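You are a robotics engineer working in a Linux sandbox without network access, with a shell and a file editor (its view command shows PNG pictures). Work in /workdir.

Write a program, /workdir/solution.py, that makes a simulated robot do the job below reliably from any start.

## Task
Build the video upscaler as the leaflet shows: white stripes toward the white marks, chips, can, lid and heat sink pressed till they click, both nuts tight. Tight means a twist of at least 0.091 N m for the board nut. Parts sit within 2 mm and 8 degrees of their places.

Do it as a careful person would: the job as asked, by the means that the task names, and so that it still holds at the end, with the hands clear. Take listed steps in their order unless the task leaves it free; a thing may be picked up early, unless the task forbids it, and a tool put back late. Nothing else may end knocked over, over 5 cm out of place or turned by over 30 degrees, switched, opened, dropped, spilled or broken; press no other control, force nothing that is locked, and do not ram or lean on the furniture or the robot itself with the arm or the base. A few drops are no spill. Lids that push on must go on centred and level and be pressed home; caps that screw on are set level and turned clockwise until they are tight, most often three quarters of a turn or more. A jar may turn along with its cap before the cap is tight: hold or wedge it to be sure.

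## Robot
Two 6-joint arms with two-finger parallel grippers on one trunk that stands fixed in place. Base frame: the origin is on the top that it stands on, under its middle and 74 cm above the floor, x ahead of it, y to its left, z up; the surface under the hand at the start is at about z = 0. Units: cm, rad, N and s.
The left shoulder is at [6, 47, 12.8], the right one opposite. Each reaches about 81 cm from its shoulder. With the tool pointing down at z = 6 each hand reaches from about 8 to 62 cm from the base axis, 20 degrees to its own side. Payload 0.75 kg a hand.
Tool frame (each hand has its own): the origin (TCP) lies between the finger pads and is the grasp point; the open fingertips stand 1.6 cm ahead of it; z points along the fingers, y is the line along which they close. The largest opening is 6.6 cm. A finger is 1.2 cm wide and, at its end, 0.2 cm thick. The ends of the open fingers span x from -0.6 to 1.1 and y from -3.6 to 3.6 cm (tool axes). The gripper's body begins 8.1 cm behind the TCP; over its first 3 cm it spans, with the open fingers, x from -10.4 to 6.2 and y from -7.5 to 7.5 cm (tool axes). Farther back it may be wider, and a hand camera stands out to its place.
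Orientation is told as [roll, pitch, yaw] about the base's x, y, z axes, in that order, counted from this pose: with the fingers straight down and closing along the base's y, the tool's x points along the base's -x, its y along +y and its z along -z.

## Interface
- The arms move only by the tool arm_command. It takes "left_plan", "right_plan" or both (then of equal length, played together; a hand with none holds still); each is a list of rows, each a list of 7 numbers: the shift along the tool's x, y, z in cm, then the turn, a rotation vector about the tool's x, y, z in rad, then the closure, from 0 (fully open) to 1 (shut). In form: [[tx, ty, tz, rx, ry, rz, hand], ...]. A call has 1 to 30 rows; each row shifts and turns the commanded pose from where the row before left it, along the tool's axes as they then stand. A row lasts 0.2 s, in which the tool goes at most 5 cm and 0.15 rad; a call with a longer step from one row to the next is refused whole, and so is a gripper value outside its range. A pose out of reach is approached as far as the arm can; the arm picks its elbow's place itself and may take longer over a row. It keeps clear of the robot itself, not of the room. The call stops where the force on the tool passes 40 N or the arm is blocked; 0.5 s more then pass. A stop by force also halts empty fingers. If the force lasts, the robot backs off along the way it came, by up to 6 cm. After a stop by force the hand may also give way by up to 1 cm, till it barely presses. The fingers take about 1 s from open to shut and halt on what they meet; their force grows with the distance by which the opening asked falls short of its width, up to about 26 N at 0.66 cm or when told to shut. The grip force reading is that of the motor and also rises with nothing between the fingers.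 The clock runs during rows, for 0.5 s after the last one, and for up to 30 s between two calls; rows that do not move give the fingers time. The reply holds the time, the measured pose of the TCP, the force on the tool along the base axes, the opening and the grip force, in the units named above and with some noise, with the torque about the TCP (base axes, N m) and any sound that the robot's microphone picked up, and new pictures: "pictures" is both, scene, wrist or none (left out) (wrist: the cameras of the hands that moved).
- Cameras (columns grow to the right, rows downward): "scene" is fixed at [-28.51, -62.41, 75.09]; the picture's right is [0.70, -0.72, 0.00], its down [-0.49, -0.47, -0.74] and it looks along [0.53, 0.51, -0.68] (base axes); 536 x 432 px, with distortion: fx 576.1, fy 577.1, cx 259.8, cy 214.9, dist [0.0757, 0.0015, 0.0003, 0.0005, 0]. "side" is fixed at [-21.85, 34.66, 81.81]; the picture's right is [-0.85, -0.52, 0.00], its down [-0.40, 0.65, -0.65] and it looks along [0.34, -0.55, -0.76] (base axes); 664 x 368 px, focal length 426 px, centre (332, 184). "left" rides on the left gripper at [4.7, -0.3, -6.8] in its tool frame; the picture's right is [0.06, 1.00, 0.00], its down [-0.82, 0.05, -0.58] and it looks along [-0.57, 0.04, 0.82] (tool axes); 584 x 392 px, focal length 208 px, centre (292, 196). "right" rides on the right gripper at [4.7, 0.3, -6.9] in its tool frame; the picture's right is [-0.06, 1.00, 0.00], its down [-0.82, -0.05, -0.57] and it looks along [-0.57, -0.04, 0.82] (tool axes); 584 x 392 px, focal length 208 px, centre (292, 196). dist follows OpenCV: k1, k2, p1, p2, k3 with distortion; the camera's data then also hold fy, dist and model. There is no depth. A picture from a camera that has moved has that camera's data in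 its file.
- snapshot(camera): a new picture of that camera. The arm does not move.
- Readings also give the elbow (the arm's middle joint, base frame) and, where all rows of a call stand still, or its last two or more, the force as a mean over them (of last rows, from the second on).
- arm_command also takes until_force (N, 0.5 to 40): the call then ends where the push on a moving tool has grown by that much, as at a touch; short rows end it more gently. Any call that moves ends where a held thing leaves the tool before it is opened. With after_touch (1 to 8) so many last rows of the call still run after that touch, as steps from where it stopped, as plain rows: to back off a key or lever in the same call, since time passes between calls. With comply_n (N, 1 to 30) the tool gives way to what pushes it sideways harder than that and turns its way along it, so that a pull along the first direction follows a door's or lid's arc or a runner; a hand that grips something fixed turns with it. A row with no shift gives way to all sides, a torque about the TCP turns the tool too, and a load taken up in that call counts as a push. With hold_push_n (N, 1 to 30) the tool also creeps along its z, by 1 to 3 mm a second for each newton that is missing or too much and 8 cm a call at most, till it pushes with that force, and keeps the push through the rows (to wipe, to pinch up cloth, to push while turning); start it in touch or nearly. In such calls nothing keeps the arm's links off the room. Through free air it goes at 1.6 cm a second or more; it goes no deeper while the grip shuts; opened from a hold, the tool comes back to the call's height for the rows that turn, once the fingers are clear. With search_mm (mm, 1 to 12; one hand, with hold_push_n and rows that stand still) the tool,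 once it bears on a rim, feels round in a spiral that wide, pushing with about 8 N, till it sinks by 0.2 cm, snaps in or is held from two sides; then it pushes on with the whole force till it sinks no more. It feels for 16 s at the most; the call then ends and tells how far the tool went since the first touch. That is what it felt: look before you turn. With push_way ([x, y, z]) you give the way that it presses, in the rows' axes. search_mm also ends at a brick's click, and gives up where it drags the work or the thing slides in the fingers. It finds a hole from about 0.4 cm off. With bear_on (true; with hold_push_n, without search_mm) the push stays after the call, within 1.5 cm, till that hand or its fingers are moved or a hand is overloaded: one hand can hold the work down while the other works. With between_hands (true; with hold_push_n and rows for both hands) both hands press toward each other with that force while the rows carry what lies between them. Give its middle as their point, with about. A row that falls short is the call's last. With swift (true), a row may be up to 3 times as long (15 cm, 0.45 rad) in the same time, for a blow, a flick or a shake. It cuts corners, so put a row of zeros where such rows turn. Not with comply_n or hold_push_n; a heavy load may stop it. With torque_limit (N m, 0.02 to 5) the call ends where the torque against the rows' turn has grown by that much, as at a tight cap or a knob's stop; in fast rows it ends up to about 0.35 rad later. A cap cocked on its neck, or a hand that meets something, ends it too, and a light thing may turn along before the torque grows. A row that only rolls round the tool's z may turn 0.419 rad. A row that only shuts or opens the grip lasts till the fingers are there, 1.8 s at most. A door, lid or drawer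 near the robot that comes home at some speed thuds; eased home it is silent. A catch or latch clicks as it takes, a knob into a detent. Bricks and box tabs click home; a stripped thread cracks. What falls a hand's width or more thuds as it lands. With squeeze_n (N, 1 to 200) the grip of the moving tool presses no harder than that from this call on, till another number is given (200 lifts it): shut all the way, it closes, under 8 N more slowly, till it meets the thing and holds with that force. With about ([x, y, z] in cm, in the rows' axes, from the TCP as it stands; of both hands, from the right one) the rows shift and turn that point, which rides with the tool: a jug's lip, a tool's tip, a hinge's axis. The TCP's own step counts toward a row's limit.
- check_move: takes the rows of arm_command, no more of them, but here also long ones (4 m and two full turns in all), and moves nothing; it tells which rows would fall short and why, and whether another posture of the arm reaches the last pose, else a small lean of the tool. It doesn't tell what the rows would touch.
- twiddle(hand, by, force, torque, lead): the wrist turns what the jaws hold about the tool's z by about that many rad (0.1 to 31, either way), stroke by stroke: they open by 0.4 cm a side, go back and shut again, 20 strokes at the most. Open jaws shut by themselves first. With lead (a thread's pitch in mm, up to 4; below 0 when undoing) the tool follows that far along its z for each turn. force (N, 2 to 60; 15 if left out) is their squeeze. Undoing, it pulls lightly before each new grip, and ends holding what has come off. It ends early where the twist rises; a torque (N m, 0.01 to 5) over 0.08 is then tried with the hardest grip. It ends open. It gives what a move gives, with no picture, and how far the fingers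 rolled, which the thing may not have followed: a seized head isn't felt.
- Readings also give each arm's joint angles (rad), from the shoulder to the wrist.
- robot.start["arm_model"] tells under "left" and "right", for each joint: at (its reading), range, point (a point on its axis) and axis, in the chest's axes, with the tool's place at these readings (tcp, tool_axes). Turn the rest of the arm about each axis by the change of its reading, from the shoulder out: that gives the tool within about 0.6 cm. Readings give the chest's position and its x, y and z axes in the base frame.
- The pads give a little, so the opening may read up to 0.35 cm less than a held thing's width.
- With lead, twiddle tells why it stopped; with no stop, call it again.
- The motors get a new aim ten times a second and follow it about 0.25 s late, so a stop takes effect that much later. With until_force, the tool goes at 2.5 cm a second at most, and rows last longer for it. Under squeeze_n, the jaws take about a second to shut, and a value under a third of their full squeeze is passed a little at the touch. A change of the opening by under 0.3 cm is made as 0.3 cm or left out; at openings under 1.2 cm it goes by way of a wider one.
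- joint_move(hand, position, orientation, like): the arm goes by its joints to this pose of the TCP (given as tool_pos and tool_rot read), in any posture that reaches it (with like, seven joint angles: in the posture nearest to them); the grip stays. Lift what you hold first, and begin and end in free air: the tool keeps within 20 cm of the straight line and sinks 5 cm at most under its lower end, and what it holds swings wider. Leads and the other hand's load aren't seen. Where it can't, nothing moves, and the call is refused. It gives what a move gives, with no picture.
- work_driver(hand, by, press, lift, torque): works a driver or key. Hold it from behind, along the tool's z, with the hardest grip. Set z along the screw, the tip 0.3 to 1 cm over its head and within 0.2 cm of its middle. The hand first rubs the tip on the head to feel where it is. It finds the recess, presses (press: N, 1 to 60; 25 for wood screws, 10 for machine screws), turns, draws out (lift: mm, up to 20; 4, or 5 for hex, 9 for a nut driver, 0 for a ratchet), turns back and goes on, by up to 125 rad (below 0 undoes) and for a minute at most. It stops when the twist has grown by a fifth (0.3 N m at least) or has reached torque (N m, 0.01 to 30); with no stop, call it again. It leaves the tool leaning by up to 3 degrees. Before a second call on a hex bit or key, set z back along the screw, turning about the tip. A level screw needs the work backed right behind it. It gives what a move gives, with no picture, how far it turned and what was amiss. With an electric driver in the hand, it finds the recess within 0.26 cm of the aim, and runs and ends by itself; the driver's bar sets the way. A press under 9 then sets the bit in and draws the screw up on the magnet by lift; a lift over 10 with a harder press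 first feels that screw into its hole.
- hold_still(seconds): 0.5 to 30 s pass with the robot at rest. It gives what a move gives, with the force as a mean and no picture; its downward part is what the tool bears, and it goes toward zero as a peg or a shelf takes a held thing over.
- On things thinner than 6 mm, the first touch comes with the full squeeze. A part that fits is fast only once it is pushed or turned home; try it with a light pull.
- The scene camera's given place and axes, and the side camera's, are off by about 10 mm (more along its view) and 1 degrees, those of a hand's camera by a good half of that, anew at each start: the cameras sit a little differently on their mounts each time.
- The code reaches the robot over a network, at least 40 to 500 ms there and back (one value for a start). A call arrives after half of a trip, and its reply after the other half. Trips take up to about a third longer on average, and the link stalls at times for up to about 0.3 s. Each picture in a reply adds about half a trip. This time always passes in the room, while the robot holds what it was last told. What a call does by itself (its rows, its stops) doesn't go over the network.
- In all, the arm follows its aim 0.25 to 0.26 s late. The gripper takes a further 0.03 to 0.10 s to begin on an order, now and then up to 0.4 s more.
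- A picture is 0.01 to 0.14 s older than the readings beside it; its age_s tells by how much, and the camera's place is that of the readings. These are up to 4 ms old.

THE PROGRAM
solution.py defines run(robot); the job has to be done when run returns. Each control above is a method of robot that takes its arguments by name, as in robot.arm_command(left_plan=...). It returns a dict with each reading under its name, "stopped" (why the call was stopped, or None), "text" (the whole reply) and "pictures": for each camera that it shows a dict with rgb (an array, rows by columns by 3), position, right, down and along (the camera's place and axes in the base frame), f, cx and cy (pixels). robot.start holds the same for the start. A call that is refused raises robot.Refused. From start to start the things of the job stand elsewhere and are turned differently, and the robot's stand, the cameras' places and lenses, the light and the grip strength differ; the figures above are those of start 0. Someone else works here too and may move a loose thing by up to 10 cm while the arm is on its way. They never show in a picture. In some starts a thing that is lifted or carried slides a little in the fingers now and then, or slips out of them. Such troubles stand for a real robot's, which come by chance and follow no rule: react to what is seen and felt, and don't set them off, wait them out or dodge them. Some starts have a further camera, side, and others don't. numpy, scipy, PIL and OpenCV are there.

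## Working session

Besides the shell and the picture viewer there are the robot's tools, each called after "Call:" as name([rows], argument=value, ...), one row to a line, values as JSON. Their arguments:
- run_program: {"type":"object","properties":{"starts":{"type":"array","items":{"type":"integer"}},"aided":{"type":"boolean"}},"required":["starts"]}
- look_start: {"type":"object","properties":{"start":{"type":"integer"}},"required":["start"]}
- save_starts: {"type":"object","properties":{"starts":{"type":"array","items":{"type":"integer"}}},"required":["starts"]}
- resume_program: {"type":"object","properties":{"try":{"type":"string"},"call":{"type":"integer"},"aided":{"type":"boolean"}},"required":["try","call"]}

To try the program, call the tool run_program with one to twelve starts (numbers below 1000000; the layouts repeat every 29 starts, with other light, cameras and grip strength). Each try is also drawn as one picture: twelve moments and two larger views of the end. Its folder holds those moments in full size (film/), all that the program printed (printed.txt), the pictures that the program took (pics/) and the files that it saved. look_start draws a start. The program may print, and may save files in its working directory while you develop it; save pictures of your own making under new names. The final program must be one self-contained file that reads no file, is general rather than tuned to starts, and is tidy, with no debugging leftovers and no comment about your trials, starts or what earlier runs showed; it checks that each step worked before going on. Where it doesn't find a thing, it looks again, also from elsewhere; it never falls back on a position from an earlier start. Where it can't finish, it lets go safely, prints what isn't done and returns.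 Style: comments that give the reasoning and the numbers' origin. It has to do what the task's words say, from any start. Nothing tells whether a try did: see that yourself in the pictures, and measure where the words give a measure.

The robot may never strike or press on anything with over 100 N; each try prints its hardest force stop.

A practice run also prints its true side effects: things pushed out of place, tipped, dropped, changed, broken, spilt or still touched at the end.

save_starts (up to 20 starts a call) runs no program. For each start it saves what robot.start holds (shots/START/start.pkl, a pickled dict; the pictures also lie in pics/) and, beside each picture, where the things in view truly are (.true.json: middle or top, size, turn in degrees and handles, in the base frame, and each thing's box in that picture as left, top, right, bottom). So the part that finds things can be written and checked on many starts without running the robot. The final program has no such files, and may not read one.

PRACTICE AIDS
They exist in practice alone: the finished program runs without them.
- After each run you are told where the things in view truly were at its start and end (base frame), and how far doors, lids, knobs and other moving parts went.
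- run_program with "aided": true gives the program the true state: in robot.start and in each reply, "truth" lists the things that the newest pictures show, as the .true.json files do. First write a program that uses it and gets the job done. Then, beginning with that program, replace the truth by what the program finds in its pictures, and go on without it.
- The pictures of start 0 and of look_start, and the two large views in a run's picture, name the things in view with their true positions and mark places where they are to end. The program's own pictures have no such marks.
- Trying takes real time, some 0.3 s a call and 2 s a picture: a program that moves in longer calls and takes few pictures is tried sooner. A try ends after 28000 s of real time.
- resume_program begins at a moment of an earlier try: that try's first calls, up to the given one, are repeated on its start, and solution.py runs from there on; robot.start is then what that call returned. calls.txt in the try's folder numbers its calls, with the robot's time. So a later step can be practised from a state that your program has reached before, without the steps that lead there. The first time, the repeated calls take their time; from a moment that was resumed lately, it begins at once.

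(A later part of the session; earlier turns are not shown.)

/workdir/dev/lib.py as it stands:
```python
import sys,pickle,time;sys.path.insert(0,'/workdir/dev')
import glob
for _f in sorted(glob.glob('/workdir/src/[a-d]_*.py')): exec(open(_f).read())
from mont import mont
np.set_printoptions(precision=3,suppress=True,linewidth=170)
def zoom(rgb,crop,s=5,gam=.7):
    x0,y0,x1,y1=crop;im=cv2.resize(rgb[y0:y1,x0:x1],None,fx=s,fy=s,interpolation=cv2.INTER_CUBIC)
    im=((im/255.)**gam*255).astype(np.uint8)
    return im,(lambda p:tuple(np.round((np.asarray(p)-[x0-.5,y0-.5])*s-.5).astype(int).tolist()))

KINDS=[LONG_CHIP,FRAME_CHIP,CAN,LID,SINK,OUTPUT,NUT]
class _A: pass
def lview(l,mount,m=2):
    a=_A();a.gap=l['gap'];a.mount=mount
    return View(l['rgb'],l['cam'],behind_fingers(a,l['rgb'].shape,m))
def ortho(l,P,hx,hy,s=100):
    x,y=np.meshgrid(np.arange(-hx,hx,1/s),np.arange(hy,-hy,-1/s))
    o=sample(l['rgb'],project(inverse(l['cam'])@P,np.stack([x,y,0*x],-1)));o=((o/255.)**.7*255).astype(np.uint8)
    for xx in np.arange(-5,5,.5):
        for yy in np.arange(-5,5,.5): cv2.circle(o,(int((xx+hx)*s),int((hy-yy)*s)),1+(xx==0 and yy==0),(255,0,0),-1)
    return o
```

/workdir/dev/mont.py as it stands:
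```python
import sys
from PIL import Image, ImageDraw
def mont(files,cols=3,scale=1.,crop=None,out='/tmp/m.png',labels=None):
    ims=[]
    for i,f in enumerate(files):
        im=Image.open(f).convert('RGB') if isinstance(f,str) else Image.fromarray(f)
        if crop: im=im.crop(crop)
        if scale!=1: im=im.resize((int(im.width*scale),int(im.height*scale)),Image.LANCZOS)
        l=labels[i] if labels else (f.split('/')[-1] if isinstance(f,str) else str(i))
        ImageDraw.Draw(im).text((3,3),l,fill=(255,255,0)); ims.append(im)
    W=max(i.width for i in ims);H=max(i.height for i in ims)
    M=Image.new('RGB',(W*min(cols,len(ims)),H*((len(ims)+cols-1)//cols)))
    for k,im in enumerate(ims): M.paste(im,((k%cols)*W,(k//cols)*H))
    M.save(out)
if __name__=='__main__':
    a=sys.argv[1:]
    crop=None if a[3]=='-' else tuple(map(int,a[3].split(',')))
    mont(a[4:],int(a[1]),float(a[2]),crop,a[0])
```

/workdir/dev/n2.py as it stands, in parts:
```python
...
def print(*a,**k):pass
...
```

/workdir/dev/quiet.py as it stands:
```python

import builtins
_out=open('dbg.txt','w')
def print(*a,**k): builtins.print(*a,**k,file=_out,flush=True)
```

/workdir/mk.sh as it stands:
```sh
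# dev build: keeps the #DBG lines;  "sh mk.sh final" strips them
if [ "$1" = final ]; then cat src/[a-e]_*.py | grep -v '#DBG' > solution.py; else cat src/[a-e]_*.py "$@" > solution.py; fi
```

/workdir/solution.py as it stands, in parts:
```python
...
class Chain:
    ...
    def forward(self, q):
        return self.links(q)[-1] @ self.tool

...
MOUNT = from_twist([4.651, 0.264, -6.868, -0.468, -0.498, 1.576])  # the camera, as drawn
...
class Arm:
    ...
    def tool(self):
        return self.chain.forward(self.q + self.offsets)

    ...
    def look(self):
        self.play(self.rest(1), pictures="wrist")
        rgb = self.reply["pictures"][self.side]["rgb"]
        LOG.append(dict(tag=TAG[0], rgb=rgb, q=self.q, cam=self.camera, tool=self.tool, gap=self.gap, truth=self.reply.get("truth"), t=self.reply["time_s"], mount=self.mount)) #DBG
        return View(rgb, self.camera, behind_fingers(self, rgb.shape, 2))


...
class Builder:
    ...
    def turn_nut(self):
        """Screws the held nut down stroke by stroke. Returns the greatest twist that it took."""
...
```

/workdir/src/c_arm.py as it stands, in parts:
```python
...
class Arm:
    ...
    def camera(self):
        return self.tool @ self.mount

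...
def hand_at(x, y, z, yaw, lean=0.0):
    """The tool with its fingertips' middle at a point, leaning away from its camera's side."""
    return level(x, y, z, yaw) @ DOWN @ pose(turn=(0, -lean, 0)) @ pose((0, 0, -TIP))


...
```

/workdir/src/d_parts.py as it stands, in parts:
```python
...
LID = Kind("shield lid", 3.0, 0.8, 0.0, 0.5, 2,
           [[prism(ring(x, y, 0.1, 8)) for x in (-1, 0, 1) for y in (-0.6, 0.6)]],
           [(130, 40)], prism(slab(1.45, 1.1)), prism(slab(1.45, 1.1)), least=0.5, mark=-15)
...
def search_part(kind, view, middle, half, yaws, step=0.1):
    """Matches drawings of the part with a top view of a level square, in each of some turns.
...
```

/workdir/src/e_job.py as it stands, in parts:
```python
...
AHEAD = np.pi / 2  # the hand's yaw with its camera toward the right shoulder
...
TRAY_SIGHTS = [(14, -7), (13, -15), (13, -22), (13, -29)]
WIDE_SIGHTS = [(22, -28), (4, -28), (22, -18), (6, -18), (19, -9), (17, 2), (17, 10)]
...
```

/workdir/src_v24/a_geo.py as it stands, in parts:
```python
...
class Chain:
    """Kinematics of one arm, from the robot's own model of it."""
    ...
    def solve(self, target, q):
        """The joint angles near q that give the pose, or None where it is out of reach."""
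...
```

View /tmp/m.png

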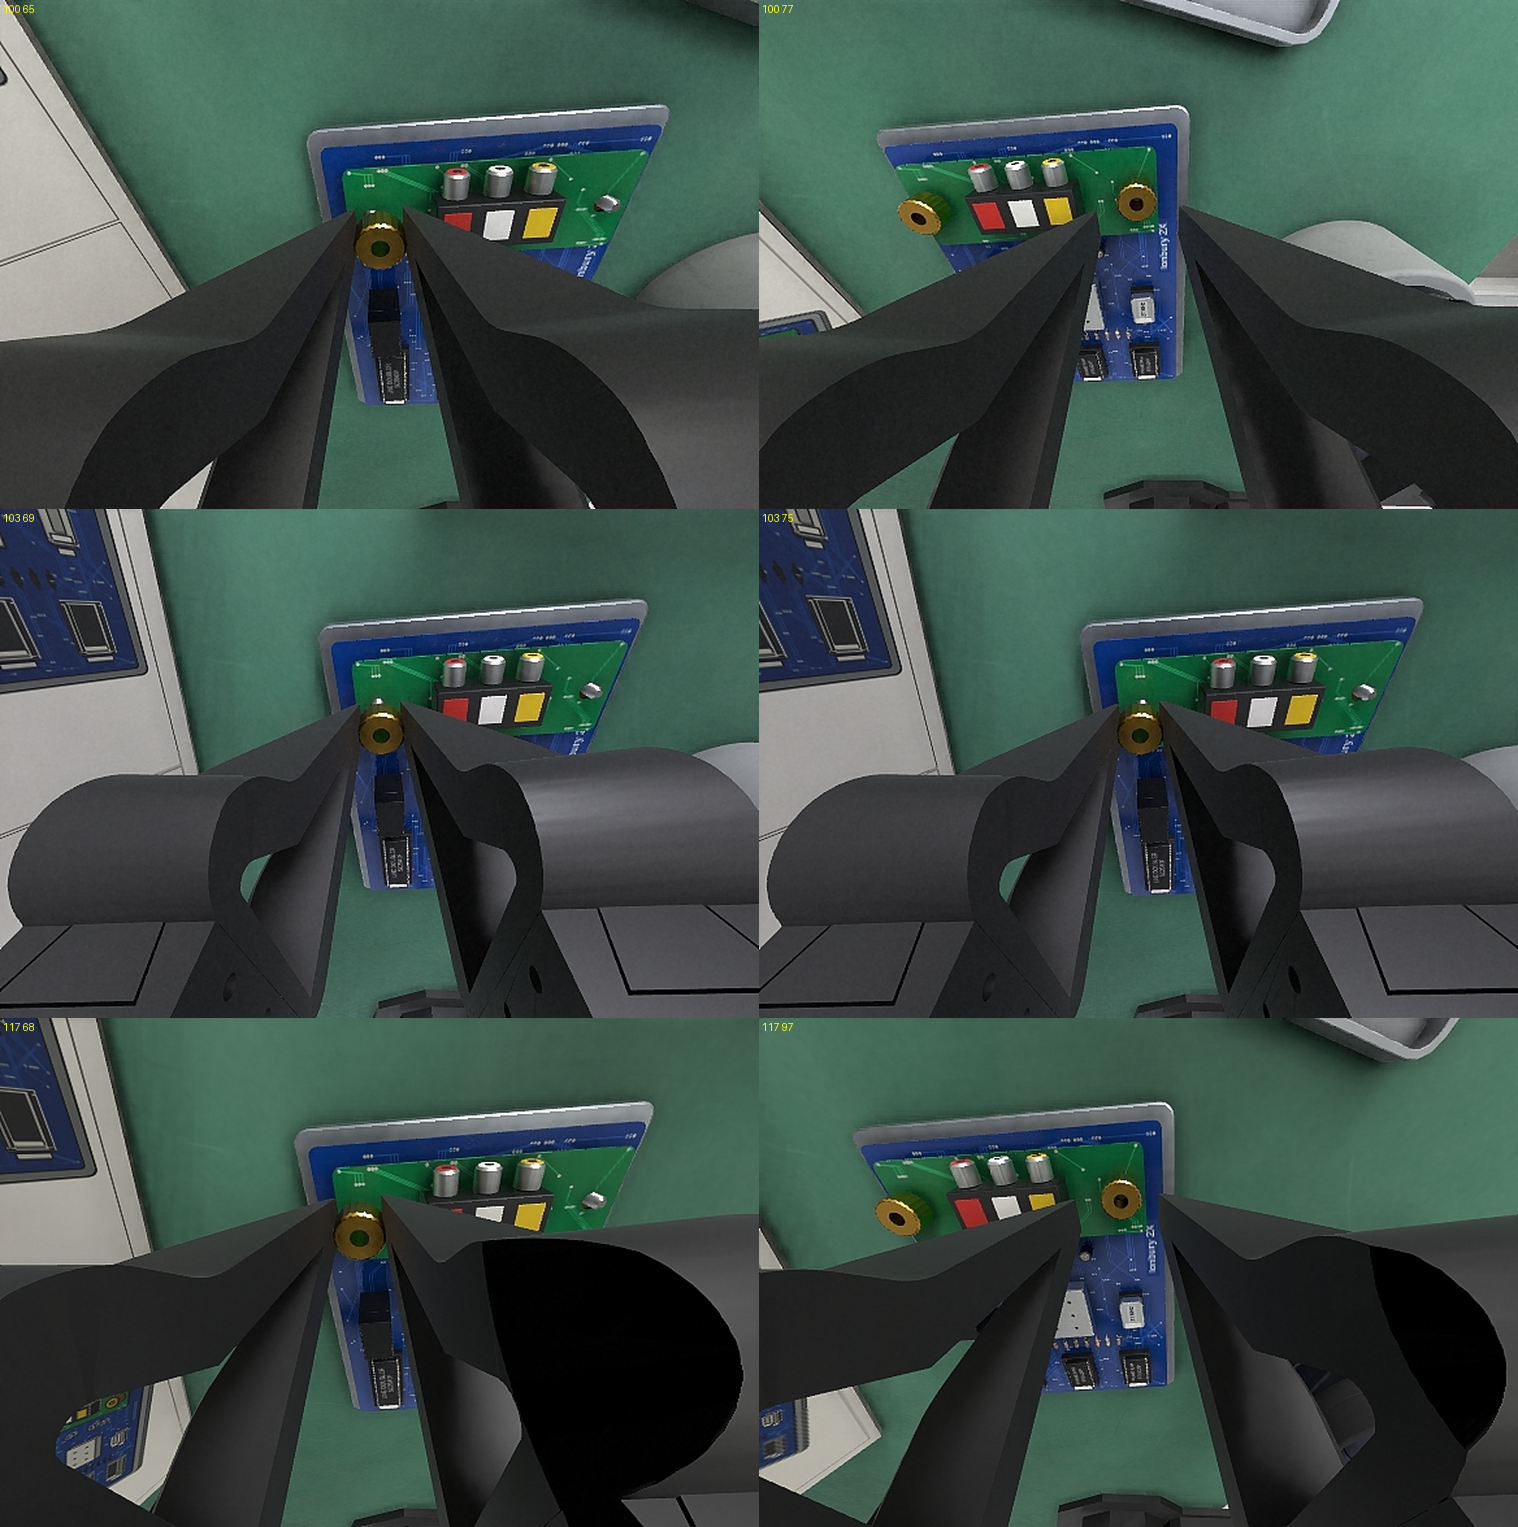

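```bash
cd /workdir && ls runs/025_start103 runs/025_start103/film | head -40; sed -n '600,606p' runs/025_start103/calls.txt | cut -c1-400; python3 - <<'E'
import re,glob,collections
c=collections.defaultdict(list)
for d in sorted(glob.glob('/workdir/runs/02[45]_*')):
    for k,b in enumerate(open(d+'/dbg.txt').read().split('== ')[1:]):
        c[k]+= [int(x) for x in re.findall(r'^  board (\d+)',b,re.M)]
import numpy as np
for k,v in c.items(): print(k,np.percentile(v,[0,5,25,50]))
E
grep -h -E 'creep' runs/02[45]*/dbg.txt | awk '{print $5}' | uniq | paste -sd' '
```

```text
runs/025_start103:
calls.txt
dbg.txt
film
film.png
log.pkl
pics
printed.txt
solution.py

runs/025_start103/film:
00_0s.png
01_54s.png
02_101s.png
03_162s.png
04_248s.png
05_383s.png
06_589s.png
07_726s.png
08_896s.png
09_1110s.png
10_1365s.png
11_1606s.png
600 902.6 s arm_command
601 903.8 s arm_command
602 904.9 s arm_command
603 906.0 s arm_command
604 907.1 s arm_command
605 908.2 s arm_command
606 909.4 s arm_command
0 [15.  17.  20.  22.5]
1 [17.  17.  18.  21.5]
2 [17.   17.15 19.   20.  ]
3 [23.  29.7 32.  34. ]
4 [28. 31. 33. 38.]
5 [28.   29.15 36.5  40.  ]
6 [13.  13.3 21.  25. ]
7 [ 3.   4.   7.5 13. ]
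8 [ 4.    5.75 14.   16.  ]
0.013 0.012 0.045 -0.023 0.033 -0.035 0.068 0.005 0.002 0.005 0.023 0.012 0.008 0.023 -0.057 0.027 0.018 0.038 0.007 -0.013 0.022 0.038 0.052 -0.018 0.012 0.037 0.008 0.033 -0.002 0.018 0.003 -0.017 0.017 0.023 0.013 0.033 0.013 0.023 0.005 0.062
```

```bash
cd /workdir && for r in $(ls runs | grep -E '^02[45]'); do echo -n "${r: -3}"; grep -E 'creep|EXTRA.*(torque|left)|  nut [0-9]' runs/$r/dbg.txt | awk '/creep/{if($2!=s){printf " s%s(%s):",$2,$3;s=$2};printf " %d",$4*1000;next}/EXTRA/{printf " |T";next}{s=-1;printf " END\n   "}' | cut -c1-200; echo; done | grep -v '^ *$' | grep -v '^10[037]$'; sed -n '/== shield/,/== heat/p' runs/025_start103/dbg.txt | cut -c1-200 | head -14
```

```text
101 |T s15(1.43): 60 77 123 160 END
    |T s13(0.85): 38 45 28 -10 47 22 62 108 |T s14(0.24): 42 55 -8 |T s15(1.48): 72 93 140 150 END
104 |T s15(1.45): 43 75 100 133 133 113 -17 -28 72 20 55 -138 150 END
    |T s15(1.2): 143 END
105 |T s15(1.07): 83 115 138 135 130 95 73 8 -67 |T s16(2.26): 108 117 45 85 32 115 102 208 END
    |T s15(0.98): 125 200 END
106 |T s13(0.48): -73 -17 -47 57 -30 |T s14(1.78): -35 -23 -17 -57 -62 -72 -17 62 12 20 10 20 -48 2 55 -10 |T s15(1.46): -5 58 82 60 145 END
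    |T s15(1.4): 130 148 END
108 |T s15(1.1): 63 110 110 135 198 END
    |T s15(1.25): 50 67 137 163 END
110 |T s15(1.24): 93 128 147 END
    |T s15(1.36): 57 80 87 148 END
111 |T s15(1.22): 97 103 127 143 END
    |T s15(1.1): 87 110 115 162 END
114 |T s15(1.26): 85 112 162 END
    |T s15(1.08): 157 END
116 |T s15(1.48): 67 107 102 147 END
    |T s13(0.95): 80 73 27 10 -17 30 43 50 25 |T s14(0.95): -2 80 52 70 20 62 162 END
100 |T s15(1.45): 62 97 88 167 END
    |T s15(1.37): 97 127 147 END
    |T
102 |T s15(1.34): 103 123 153 END
    |T s15(1.38): 105 128 120 173 END
103 |T |T s12(0.37): -37 -27 10 -23 |T s14(0.21): -17 30 |T s15(1.1): 50 52 137 0 38 17 37 -3 65 57 |T s16(2.29): 105 -12 33 30 40 -25 |T -22 -28 -48 -33 -30 13 -18 12 12 -12 -3 15 7 -20
107 |T s15(1.23): 65 108 122 150 END
    |T s12(0.7): 40 35 28 52 50 18 |T s13(0.79): 25 52 43 20 52 42 40 |T s15(1.48): 92 103 132 173 END
109 |T s15(1.4): 52 98 143 END
    |T s15(1.4): 88 100 145 END
112 |T s15(1.4): 57 118 123 150 END
    |T s15(1.4): 98 117 145 END
113 |T s15(1.23): 85 100 125 145 END
    |T s15(1.14): 65 77 93 128 158 END
115 |T s15(1.84): 88 153 END
    |T s15(1.13): 125 133 183 END
116 |T s15(1.14): 88 103 153 END
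    |T s11(0.06): 30 |T |T s13(0.72): 5 -2 -38 22 -7 13 38 |T s14(2.0): 0 -22 27 -7 -3 -7 20 -32 28 3 -20 0 8 27 13 30 18 |T s15(1.31): 65 123 115 157 END
117 |T s13(0.79): 3 28 33 -2 33 25 7 |T s14(1.5): 27 60 37 -5 43 57 27 38 37 -18 52 -2 18 |T s15(1.49): 87 72 120 135 130 123 140 18 52 67 98 52 -77 |T s16(2.29): 103 52 32 -17 95 163 END
    |T s15(1.4): 87 112 120 147 END
118 |T s7(-0.01): 40 |T |T s9(1.21): 43 23 17 17 -5 38 13 10 37 -12 13 |T s11(0.94): 25 7 0 17 13 27 30 23 25 |T s13(0.92): 13 20 33 35 -2 33 3 12 |T s14(1.3): 10 8 35 27 32 32 8 32 15 22 28 |T s15(1.4):
    |T s15(1.4): 62 102 93 157 END
119 |T s15(1.3): 107 123 147 END
    |T s15(1.48): -7 28 100 110 100 137 103 8 -62 58 0 130 185 END
== shield lid 415.2
 cand shield lid 
 cand shield lid 
Trouble: a pose is out of reach
  TRUTH 456.7 [('upscal', [16.3, 0.2, 1.7], -79.0, 0), ('shield', [4.6, -25.4, 0.8], -89.0, 0)]
  reset [-0.01  -0.031 -0.269 -0.009  0.002 -0.   ] None
 cand shield lid 
 cand shield lid 0.52 [  5.7 -25.4] -90
 recog 0.73 -87 0.89 [  5.702 -25.356   1.2  ] -89.8
 recog 0.73 -73 0.83 [  5.717 -25.363   1.2  ] -89.8
 recog 0.74 -73 0.83 [  5.717 -25.357   1.188] -89.8
  down 12  (7 0 141|2) (0 1 129|3) (-3 -4 114|2) (-6 4 104|2) (-3 6 96|3) (0 11 85|3) (1 -1 70|3) (0 -7 51|3) (1 -6 38|2) (2 -1 22|2) (-1 6 15|3) (2 1 6|2) (2 6 -13|3) [-7. -2.  0.]
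 pick z 1.19 closing [-0.003  0.024  0.   ] held [ 0.013  0.014  0.209  0.001 -0.004  0.   ] 0.87 2.96
  board 31 [-0.013  0.014  0.014 -0.001 -0.001  0.   ]
```

```bash
cd /workdir && grep -h '^ cand' runs/02[45]*/dbg.txt | awk '{k=$2; for(i=3;i<=NF;i++) if($i ~ /^0\.[0-9]+$/){print k,$i;break}}' | sort | awk '{a[$1]=a[$1]" "$2}END{for(k in a)print k,substr(a[k],1,90)}'; cat > dev/l1.py <<'E'
exec(open('dev/lib.py').read());exec(open('src/e_job.py').read())
LOG,board,_,off,mount=pickle.load(open('runs/025_start103/log.pkl','rb'))
idx=[i for i,l in enumerate(LOG) if l['tag']==LID.name]
ims=[]
for i in idx[:4]:
    l=LOG[i];v=lview(l,mount)
    f=search_part(LID,v,(*v.camera[:2,3]+(0,4),1.2),16,np.arange(-1.5,1.6,.15)-AHEAD)
    print(i,l['tool'][:3,3],[('%.2f'%s,p[:2,3].round(1).tolist()) for s,p in f]);ims.append(l['rgb'])
mont(ims,2,1.3,out='/tmp/m.png')
st=pickle.load(open('shots/0/start.pkl','rb'))
ch=Chain(st,'right');q=np.array([ 1.355,0.086,2.114,0,0.943,-0.216])
for x,y in TRAY_SIGHTS+WIDE_SIGHTS+[(17, 1), (17, 7), (17, -6), (21, 3), (14, 10), (15, -12), (17, 15)]: print(x,y,ch.solve(hand_at(x,y,13,AHEAD),q))
E
python3 dev/l1.py
```

```text
clock  0.67 0.70 0.75 0.75 0.76 0.77 0.77 0.78 0.78 0.79 0.79 0.80 0.80 0.81 0.82 0.82 0.82 0.82
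heat  0.84 0.88 0.89 0.90 0.91 0.92 0.93 0.94 0.95 0.95 0.95 0.95 0.95 0.95 0.95 0.96 0.96 0.96
board  0.74 0.74 0.74 0.75 0.75 0.76 0.78 0.81 0.81 0.82 0.82 0.83 0.84 0.86 0.86 0.87 0.87 0.87
shield  0.52 0.53 0.56 0.59 0.63 0.64 0.68 0.69 0.69 0.70 0.73 0.74 0.77 0.77 0.77 0.78 0.78 0.79
output  0.87 0.89 0.90 0.90 0.92 0.92 0.92 0.92 0.92 0.92 0.92 0.92 0.93 0.93 0.93 0.93 0.95 0.95
long  0.67 0.67 0.69 0.73 0.75 0.76 0.80 0.80 0.80 0.81 0.83 0.83 0.84 0.84 0.85 0.85 0.85 0.85
frame  0.77 0.77 0.77 0.78 0.79 0.79 0.79 0.80 0.80 0.80 0.81 0.81 0.81 0.81 0.82 0.82 0.86 0.86
37 [13.888 -6.776 14.503] [('0.23', [18.7, -6.3]), ('0.22', [24.6, -7.7]), ('0.21', [25.9, -8.5]), ('0.21', [11.0, -5.7])]
38 [ 12.91  -14.689  14.676] [('0.28', [5.9, 0.3]), ('0.27', [6.0, -1.6]), ('0.25', [7.2, 0.4]), ('0.25', [19.9, -20.4])]
39 [ 12.922 -21.821  14.703] [('0.47', [5.7, -25.4]), ('0.29', [4.5, -24.4]), ('0.27', [5.7, -23.4]), ('0.25', [9.2, -21.8])]
40 [ 13.083 -28.771  14.769] [('0.37', [7.0, -25.5]), ('0.34', [5.8, -26.5]), ('0.28', [4.2, -26.1]), ('0.28', [7.1, -23.6])]
14 -7 [ 1.373  0.191  1.601 -0.     1.351 -0.198]
13 -15 [ 1.355 -0.064  1.925 -0.     1.282 -0.216]
13 -22 [ 1.297 -0.285  2.151 -0.     1.277 -0.274]
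13 -29 [ 1.199 -0.522  2.336 -0.     1.328 -0.372]
22 -28 [ 0.871 -0.323  2.185 -0.001  1.281 -0.701]
4 -28 [ 1.675 -0.53   2.341 -0.     1.331  0.103]
22 -18 [ 1.066 -0.053  1.911 -0.001  1.283 -0.505]
6 -18 [ 1.57  -0.185  2.055 -0.     1.273 -0.001]
19 -9 [ 1.241  0.17   1.629 -0.     1.343 -0.331]
17 2 [ 1.35   0.528  1.082 -0.     1.533 -0.222]
17 10 None
17 1 [ 1.345  0.488  1.148 -0.     1.506 -0.226]
17 7 [ 1.37   0.791  0.615 -0.     1.736 -0.202]
17 -6 [ 1.308  0.245  1.524 -0.     1.373 -0.263]
21 3 [ 1.279  0.617  0.929 -0.     1.596 -0.292]
14 10 None
15 -12 [ 1.319  0.043  1.797 -0.     1.303 -0.253]
17 15 None
```

View /tmp/m.png

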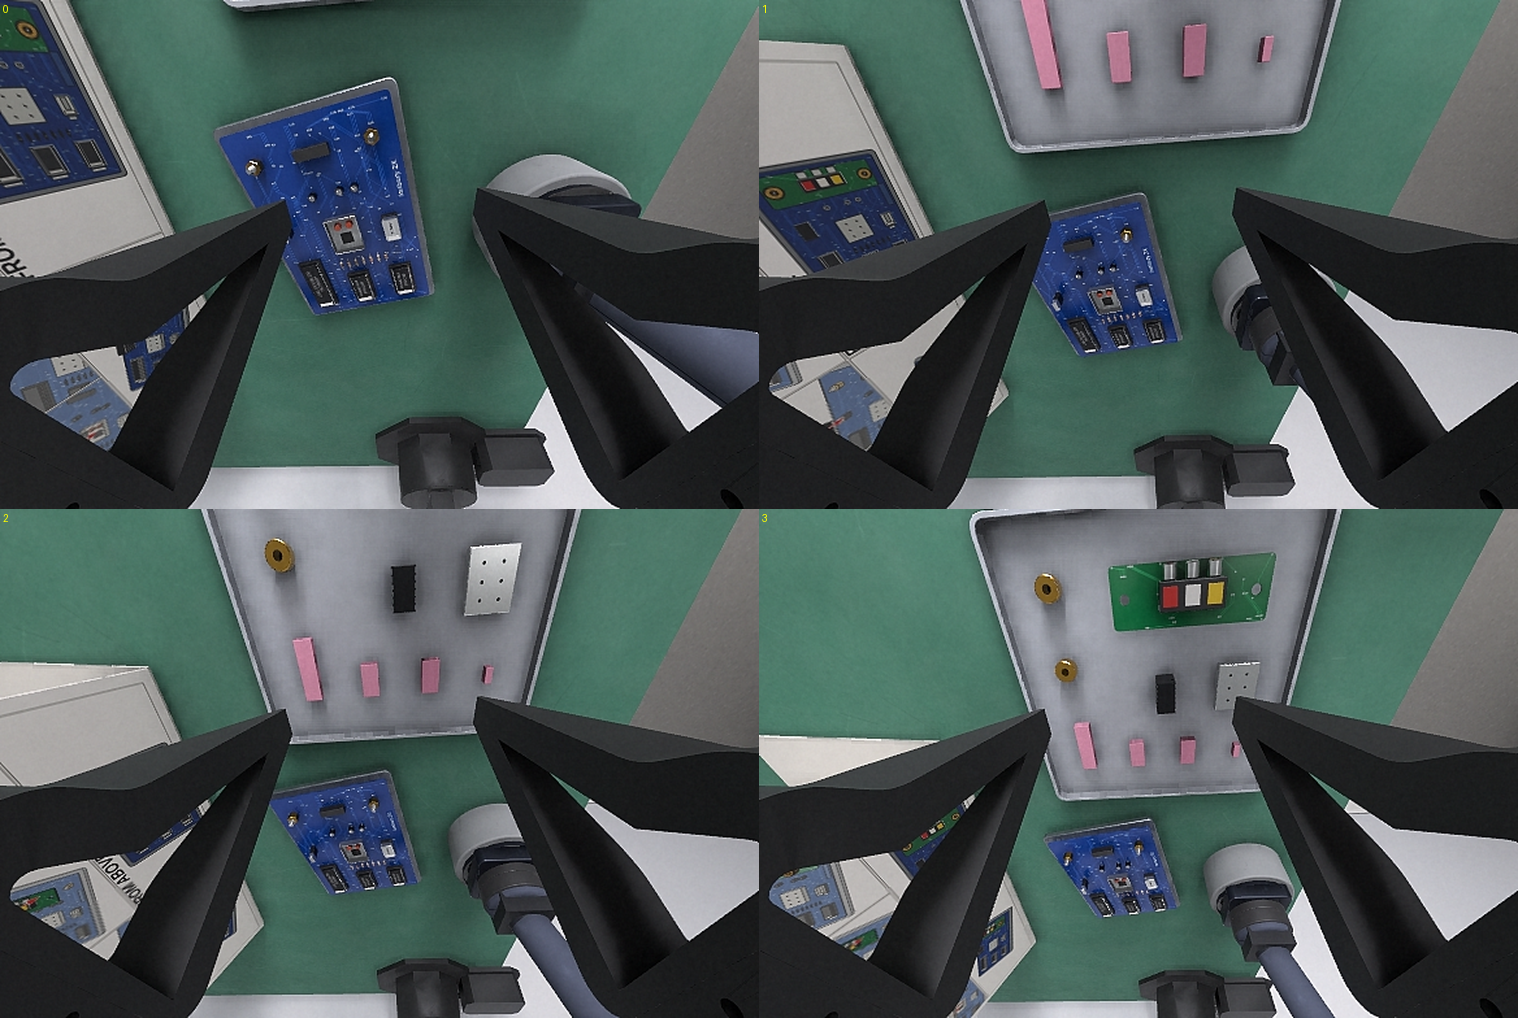

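```bash
cd /workdir && awk 'NR>590 && NR<660{printf "%s:%.1f ",$1,$2-p}{p=$2}' runs/025_start103/calls.txt; echo; ls runs/025_start103/pics | awk -F_ '{printf "%s ",$1}' | tail -c 200; ls dev
```

```text
591:1.1 592:3.0 593:1.1 594:2.8 595:1.2 596:2.4 597:1.1 598:3.1 599:1.1 600:1.2 601:1.2 602:1.1 603:1.1 604:1.1 605:1.1 606:1.2 607:1.1 608:1.1 609:1.0 610:1.1 611:1.1 612:1.1 613:1.1 614:2.0 615:1.2 616:1.2 617:1.1 618:1.1 619:1.1 620:1.1 621:1.5 622:1.5 623:2.1 624:1.2 625:4.9 626:1.3 627:2.1 628:1.3 629:4.5 630:1.3 631:2.1 632:1.3 633:4.1 634:1.9 635:2.1 636:1.3 637:4.5 638:1.3 639:2.1 640:1.3 641:5.3 642:1.3 643:2.1 644:1.3 645:3.6 646:1.3 647:2.1 648:1.3 649:3.2 650:1.3 651:2.1 652:1.3 653:5.3 654:1.3 655:2.2 656:1.3 657:3.2 658:1.5 659:2.1 
566 566 570 570 572 572 574 574 576 576 578 578 580 580 582 582 584 584 586 586 587 587 614 614 616 616 618 618 620 620 623 623 625 625 639 639 642 642 644 644 646 646 648 648 650 650 653 653 655 655 M31.pkl
M31b.pkl
M31c.pkl
MT0.pkl
b1.py
ba.py
ba2.py
ba3.py
base.py
e1.py
e10.py
e11.py
e12.py
e13.py
e2.py
e3.py
e4.py
e5.py
e6.py
e7.py
e8.py
e9.py
ed.py
f1.py
geo.py
h1.py
h2.py
kin.py
l1.py
lib.py
mont.py
n1.py
n2.py
o.png
ortho80.npy
p9.py
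pads.npy
pads.py
pads2.py
plot.py
q6.py
quiet.py
s.sh
src_022
t1.py
t2.py
tray1.py
tray2.py
v1.py
v2.py
v3.py
v4.py
v5.py
v6.py
v7.py
v8.py
view.py
```

```bash
cd /workdir && cat > dev/res_nut.py <<'E'

def run(robot):
    import pickle
    np.set_printoptions(precision=3,suppress=True,linewidth=200)
    b=Builder(robot);arm=b.arm
    _,b.board,_,arm.offsets,arm.mount=pickle.load(open('/workdir/runs/025_start103/log.pkl','rb')) if False else (0,np.eye(4),0,np.array(OFF),MOUNT)
    arm.closure=1.0
    p0=arm.tool[:3,3].copy()
    take=arm.take
    def logged(reply):
        take(reply)
        z=arm.chain.forward(arm.q)[:3,2];M=np.array(reply['right_moment'])
        print('%.1f q6 %5.2f gap %.2f'%(reply['time_s'],arm.q[5],arm.gap),np.round((arm.tool[:3,3]-p0)*100).astype(int),arm.force.round(0),M,'%.3f'%(-M@z),arm.tool[:2,2])
        return reply
    arm.take=logged
    grip=arm.grip
    def g(gap):
        grip(gap)
        if gap>2 and arm.reply['time_s']>1030:
            arm.look();print('TRUTH',[(u['name'][:6],u['centre'],u['yaw'],u['tilt']) for u in arm.reply.get('truth',[]) if u['name'][:5] in ('board','upsca')])
    arm.grip=g
    try: print(b.turn_nut())
    except Trouble as e: print(e)
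    arm.grip(2.5)
    pickle.dump((LOG,None,None,arm.offsets,arm.mount),open('log.pkl','wb'))
E
python3 -c "
import pickle;L=pickle.load(open('runs/025_start103/log.pkl','rb'));print('OFF=',L[3].tolist())" >> dev/res_nut.py; sed -i "s/pickle.load(open('.workdir.runs.025_start103.log.pkl','rb')) if False else //" dev/res_nut.py; sh mk.sh dev/quiet.py dev/res_nut.py; tail -1 solution.py
```

```text
OFF= [8.25989579733213e-10, 0.004954477049989666, -0.0024966265291132728, -0.017748548716185353, -0.04781312664361326, -0.019661668229558987]
```

Call:
resume_program(try="025_start103", call=613, aided=true)

```text
start 103: the program ran to its end; ended at 1449 s after 409 calls; force stops 0; side effects: up nut is still touched; picture: runs/026_start103/film.png
truly, at the start (base frame, cm): upscaler board middle [16.3, 0.2, 1.7], turned -79.0 degrees; output board middle [8.5, -31.8, 1.1], turned -89.0 degrees; long scaler chip middle [17.4, -20.5, 1.2], turned -89.0 degrees; frame store chip middle [12.7, -19.5, 1.2], turned -89.0 degrees; frame store chip middle [8.1, -19.6, 1.2], turned -89.0 degrees; clock can middle [3.7, -19.4, 1.3], turned -89.0 degrees; shield lid middle [4.6, -25.4, 0.8], turned -89.0 degrees; heat sink middle [10.2, -25.4, 1.5], turned -89.0 degrees; board nut middle [17.6, -27.5, 1.0], turned -89.0 degrees; board nut middle [17.7, -32.7, 1.0], turned -89.0 degrees; chip tray middle [10.8, -25.5, 0.7], turned -89.0 degrees; leaflet middle [41.4, -1.2, 13.3], turned -95.0 degrees
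truly, at the end (base frame, cm): upscaler board middle [16.5, 1.6, 1.7], turned -74.0 degrees; output board middle [18.4, -4.8, 2.9], turned -74.0 degrees; long scaler chip middle [19.0, 7.5, 1.9], turned -74.0 degrees; frame store chip middle [14.8, 7.6, 1.9], turned -74.0 degrees; frame store chip middle [10.9, 6.5, 1.9], turned -74.0 degrees; clock can middle [12.3, 0.8, 2.0], turned -74.0 degrees; shield lid middle [16.2, 1.7, 1.8], turned -74.0 degrees; heat sink middle [20.9, 1.4, 2.9], turned -74.0 degrees; board nut middle [22.6, -3.7, 3.0], turned -127.0 degrees; board nut middle [17.7, -32.6, 1.0], turned -89.0 degrees; leaflet middle [41.4, -1.2, 13.3], turned -95.0 degrees; chip tray middle [10.8, -25.5, 0.7], turned -89.0 degrees
```

```bash
cd /workdir; wc -l runs/026_start103/dbg.txt; grep -v creep runs/026_start103/dbg.txt | head -70 | cut -c1-130 | awk 'NR<12 || NR%2==0'
```

```text
470 runs/026_start103/dbg.txt
919.0 q6  0.63 gap 1.39 [-2  0 -1] [-0. -2. 10.] [-0.22  0.    0.03] 0.024 [0.005 0.005]
920.2 q6  0.63 gap 1.39 [-2  0 -2] [ 1. -2. 12.] [-0.09  0.06  0.06] 0.059 [0.004 0.007]
921.4 q6  0.63 gap 1.39 [-2  0 -2] [ 0. -3. 12.] [-0.13 -0.01  0.05] 0.046 [0.004 0.007]
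922.5 q6  0.63 gap 1.39 [-2  0 -2] [ 0. -3. 12.] [-0.11 -0.03  0.08] 0.076 [0.004 0.007]
923.6 q6  0.63 gap 1.39 [-2  0 -2] [-0. -3. 12.] [-0.13  0.    0.06] 0.056 [0.004 0.007]
924.7 q6  0.63 gap 1.39 [-2  0 -2] [-1. -3. 12.] [-0.1  -0.01  0.08] 0.077 [0.004 0.007]
925.8 q6  0.63 gap 1.39 [-2  1 -2] [-0. -3. 12.] [-0.08 -0.04  0.02] 0.017 [0.004 0.007]
927.3 q6  0.65 gap 1.39 [-2  0 -2] [ 1.  0. 10.] [-0.14  0.15  0.02] 0.021 [0.006 0.007]
928.8 q6  0.65 gap 2.29 [-25   4 -20] [0. 0. 5.] [0.04 0.05 0.01] 0.012 [0.004 0.009]
930.9 q6 -1.75 gap 2.29 [-26   0 -44] [-2. -4. -0.] [ 0.17 -0.06  0.02] 0.023 [0.003 0.005]
932.1 q6 -1.75 gap 1.39 [-24   2 -45] [-1. -2.  2.] [ 0.06  0.06 -0.03] -0.026 [0.004 0.004]
937.0 q6  0.63 gap 1.39 [  4 -10 -48] [ 1. -0.  4.] [ 0.   -0.12  0.09] 0.086 [0.005 0.003]
940.4 q6 -1.74 gap 2.29 [-15  -9 -58] [-1. -1.  0.] [ 0.03  0.01 -0.01] -0.009 [0.002 0.002]
945.8 q6  0.64 gap 1.39 [-12 -11 -59] [1. 3. 2.] [-0.18  0.08  0.04] 0.038 [0.006 0.002]
949.3 q6 -1.75 gap 2.29 [-16 -11 -61] [ 1. -1.  0.] [ 0.05 -0.01  0.  ] 0.001 [0.001 0.002]
954.4 q6  0.64 gap 1.39 [-19 -19 -64] [-1. -4.  0.] [0.15 0.01 0.03] 0.035 [ 0.003 -0.003]
958.4 q6 -1.75 gap 2.29 [-16 -10 -64] [ 1.  0. -1.] [ 0.02 -0.01  0.03] 0.030 [ 0.001 -0.   ]
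964.9 q6  0.64 gap 1.39 [-18 -12 -66] [ 0. -0.  0.] [0.04 0.14 0.03] 0.036 [ 0.002 -0.001]
968.2 q6 -1.75 gap 2.29 [-17  -6 -68] [1. 0. 1.] [-0.01  0.04 -0.03] -0.029 [0.001 0.002]
973.7 q6  0.64 gap 1.39 [-15 -10 -71] [0. 0. 0.] [-0.12  0.02  0.02] 0.017 [0.003 0.   ]
977.3 q6 -1.75 gap 2.29 [-19 -13 -71] [ 0. -2.  1.] [ 0.01 -0.04  0.04] 0.039 [ 0.    -0.002]
982.3 q6  0.63 gap 1.39 [-16 -13 -74] [-0. -2.  1.] [ 0.04 -0.08  0.07] 0.068 [ 0.    -0.002]
985.9 q6 -1.75 gap 2.29 [-12 -14 -73] [ 0.  0. -1.] [ 0.   -0.03  0.  ] -0.001 [ 0.002 -0.003]
991.6 q6  0.63 gap 1.39 [-24 -15 -74] [-2. -2.  0.] [ 0.09 -0.02  0.05] 0.052 [-0.002 -0.003]
995.0 q6 -1.75 gap 2.29 [-19  -1 -74] [ 0. -1.  0.] [-0.03 -0.07  0.  ] -0.003 [0.001 0.002]
1000.0 q6  0.63 gap 1.39 [-18  -4 -77] [1. 1. 0.] [-0.02  0.07  0.04] 0.042 [ 0.003 -0.001]
1003.6 q6 -1.75 gap 2.29 [-22 -16 -77] [ 0. -1.  0.] [-0.02 -0.02 -0.03] -0.031 [-0.001 -0.005]
   EXTRA 1008.8 None stopped in row 11 (right hand): the torque grew by the amount asked; the commanded pose is now the measured o
1009.8 q6  0.36 gap 1.39 [-24 -17 -77] [-1. -1. -0.] [0.12 0.04 0.1 ] 0.105 [-0.    -0.005]
1012.0 q6  0.37 gap 1.39 [-24 -17 -77] [-1. -2.  0.] [0.21 0.01 0.04] 0.047 [-0.    -0.005]
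1014.2 q6  0.38 gap 1.39 [-24 -16 -77] [-1. -2. -0.] [ 0.15 -0.06  0.  ] 0.002 [-0.001 -0.005]
1016.3 q6  0.38 gap 1.39 [-24 -16 -77] [-1. -2.  0.] [ 0.17 -0.05  0.01] 0.014 [-0.001 -0.005]
1018.5 q6  0.49 gap 1.39 [-24 -17 -78] [-1. -2. -0.] [ 0.18 -0.03  0.03] 0.035 [-0.001 -0.007]
1020.7 q6  0.50 gap 1.39 [-24 -16 -77] [-1. -2. -0.] [ 0.17 -0.02  0.01] 0.015 [-0.001 -0.006]
1022.9 q6  0.49 gap 1.39 [-24 -16 -78] [-1. -2.  0.] [ 0.22 -0.08  0.05] 0.054 [-0.002 -0.007]
1025.1 q6  0.61 gap 1.39 [-24 -17 -78] [1. 3. 5.] [-0.09  0.23  0.05] 0.057 [-0.001 -0.008]
1027.4 q6  0.61 gap 1.39 [-24 -17 -78] [ 1.  1. -0.] [-0.04 -0.05  0.05] 0.046 [-0.001 -0.007]
1029.6 q6  0.61 gap 1.39 [-24 -17 -78] [0. 2. 0.] [-0.02 -0.08  0.05] 0.046 [-0.002 -0.006]
1031.7 q6  0.61 gap 1.39 [-24 -17 -77] [ 1.  1. -0.] [ 0.01 -0.04  0.04] 0.039 [-0.001 -0.005]
1034.3 q6  0.65 gap 2.29 [-25 -17 -78] [ 0.  1. -1.] [ 0.05 -0.07  0.03] 0.029 [-0.002 -0.006]
TRUTH [('upscal', [16.2, 0.2, 1.7], -80.0, 0), ('board ', [21.7, -5.7, 3.2], 77.0, 0), ('board ', [17.7, -32.6, 1.0], -89.0, 0)]
```

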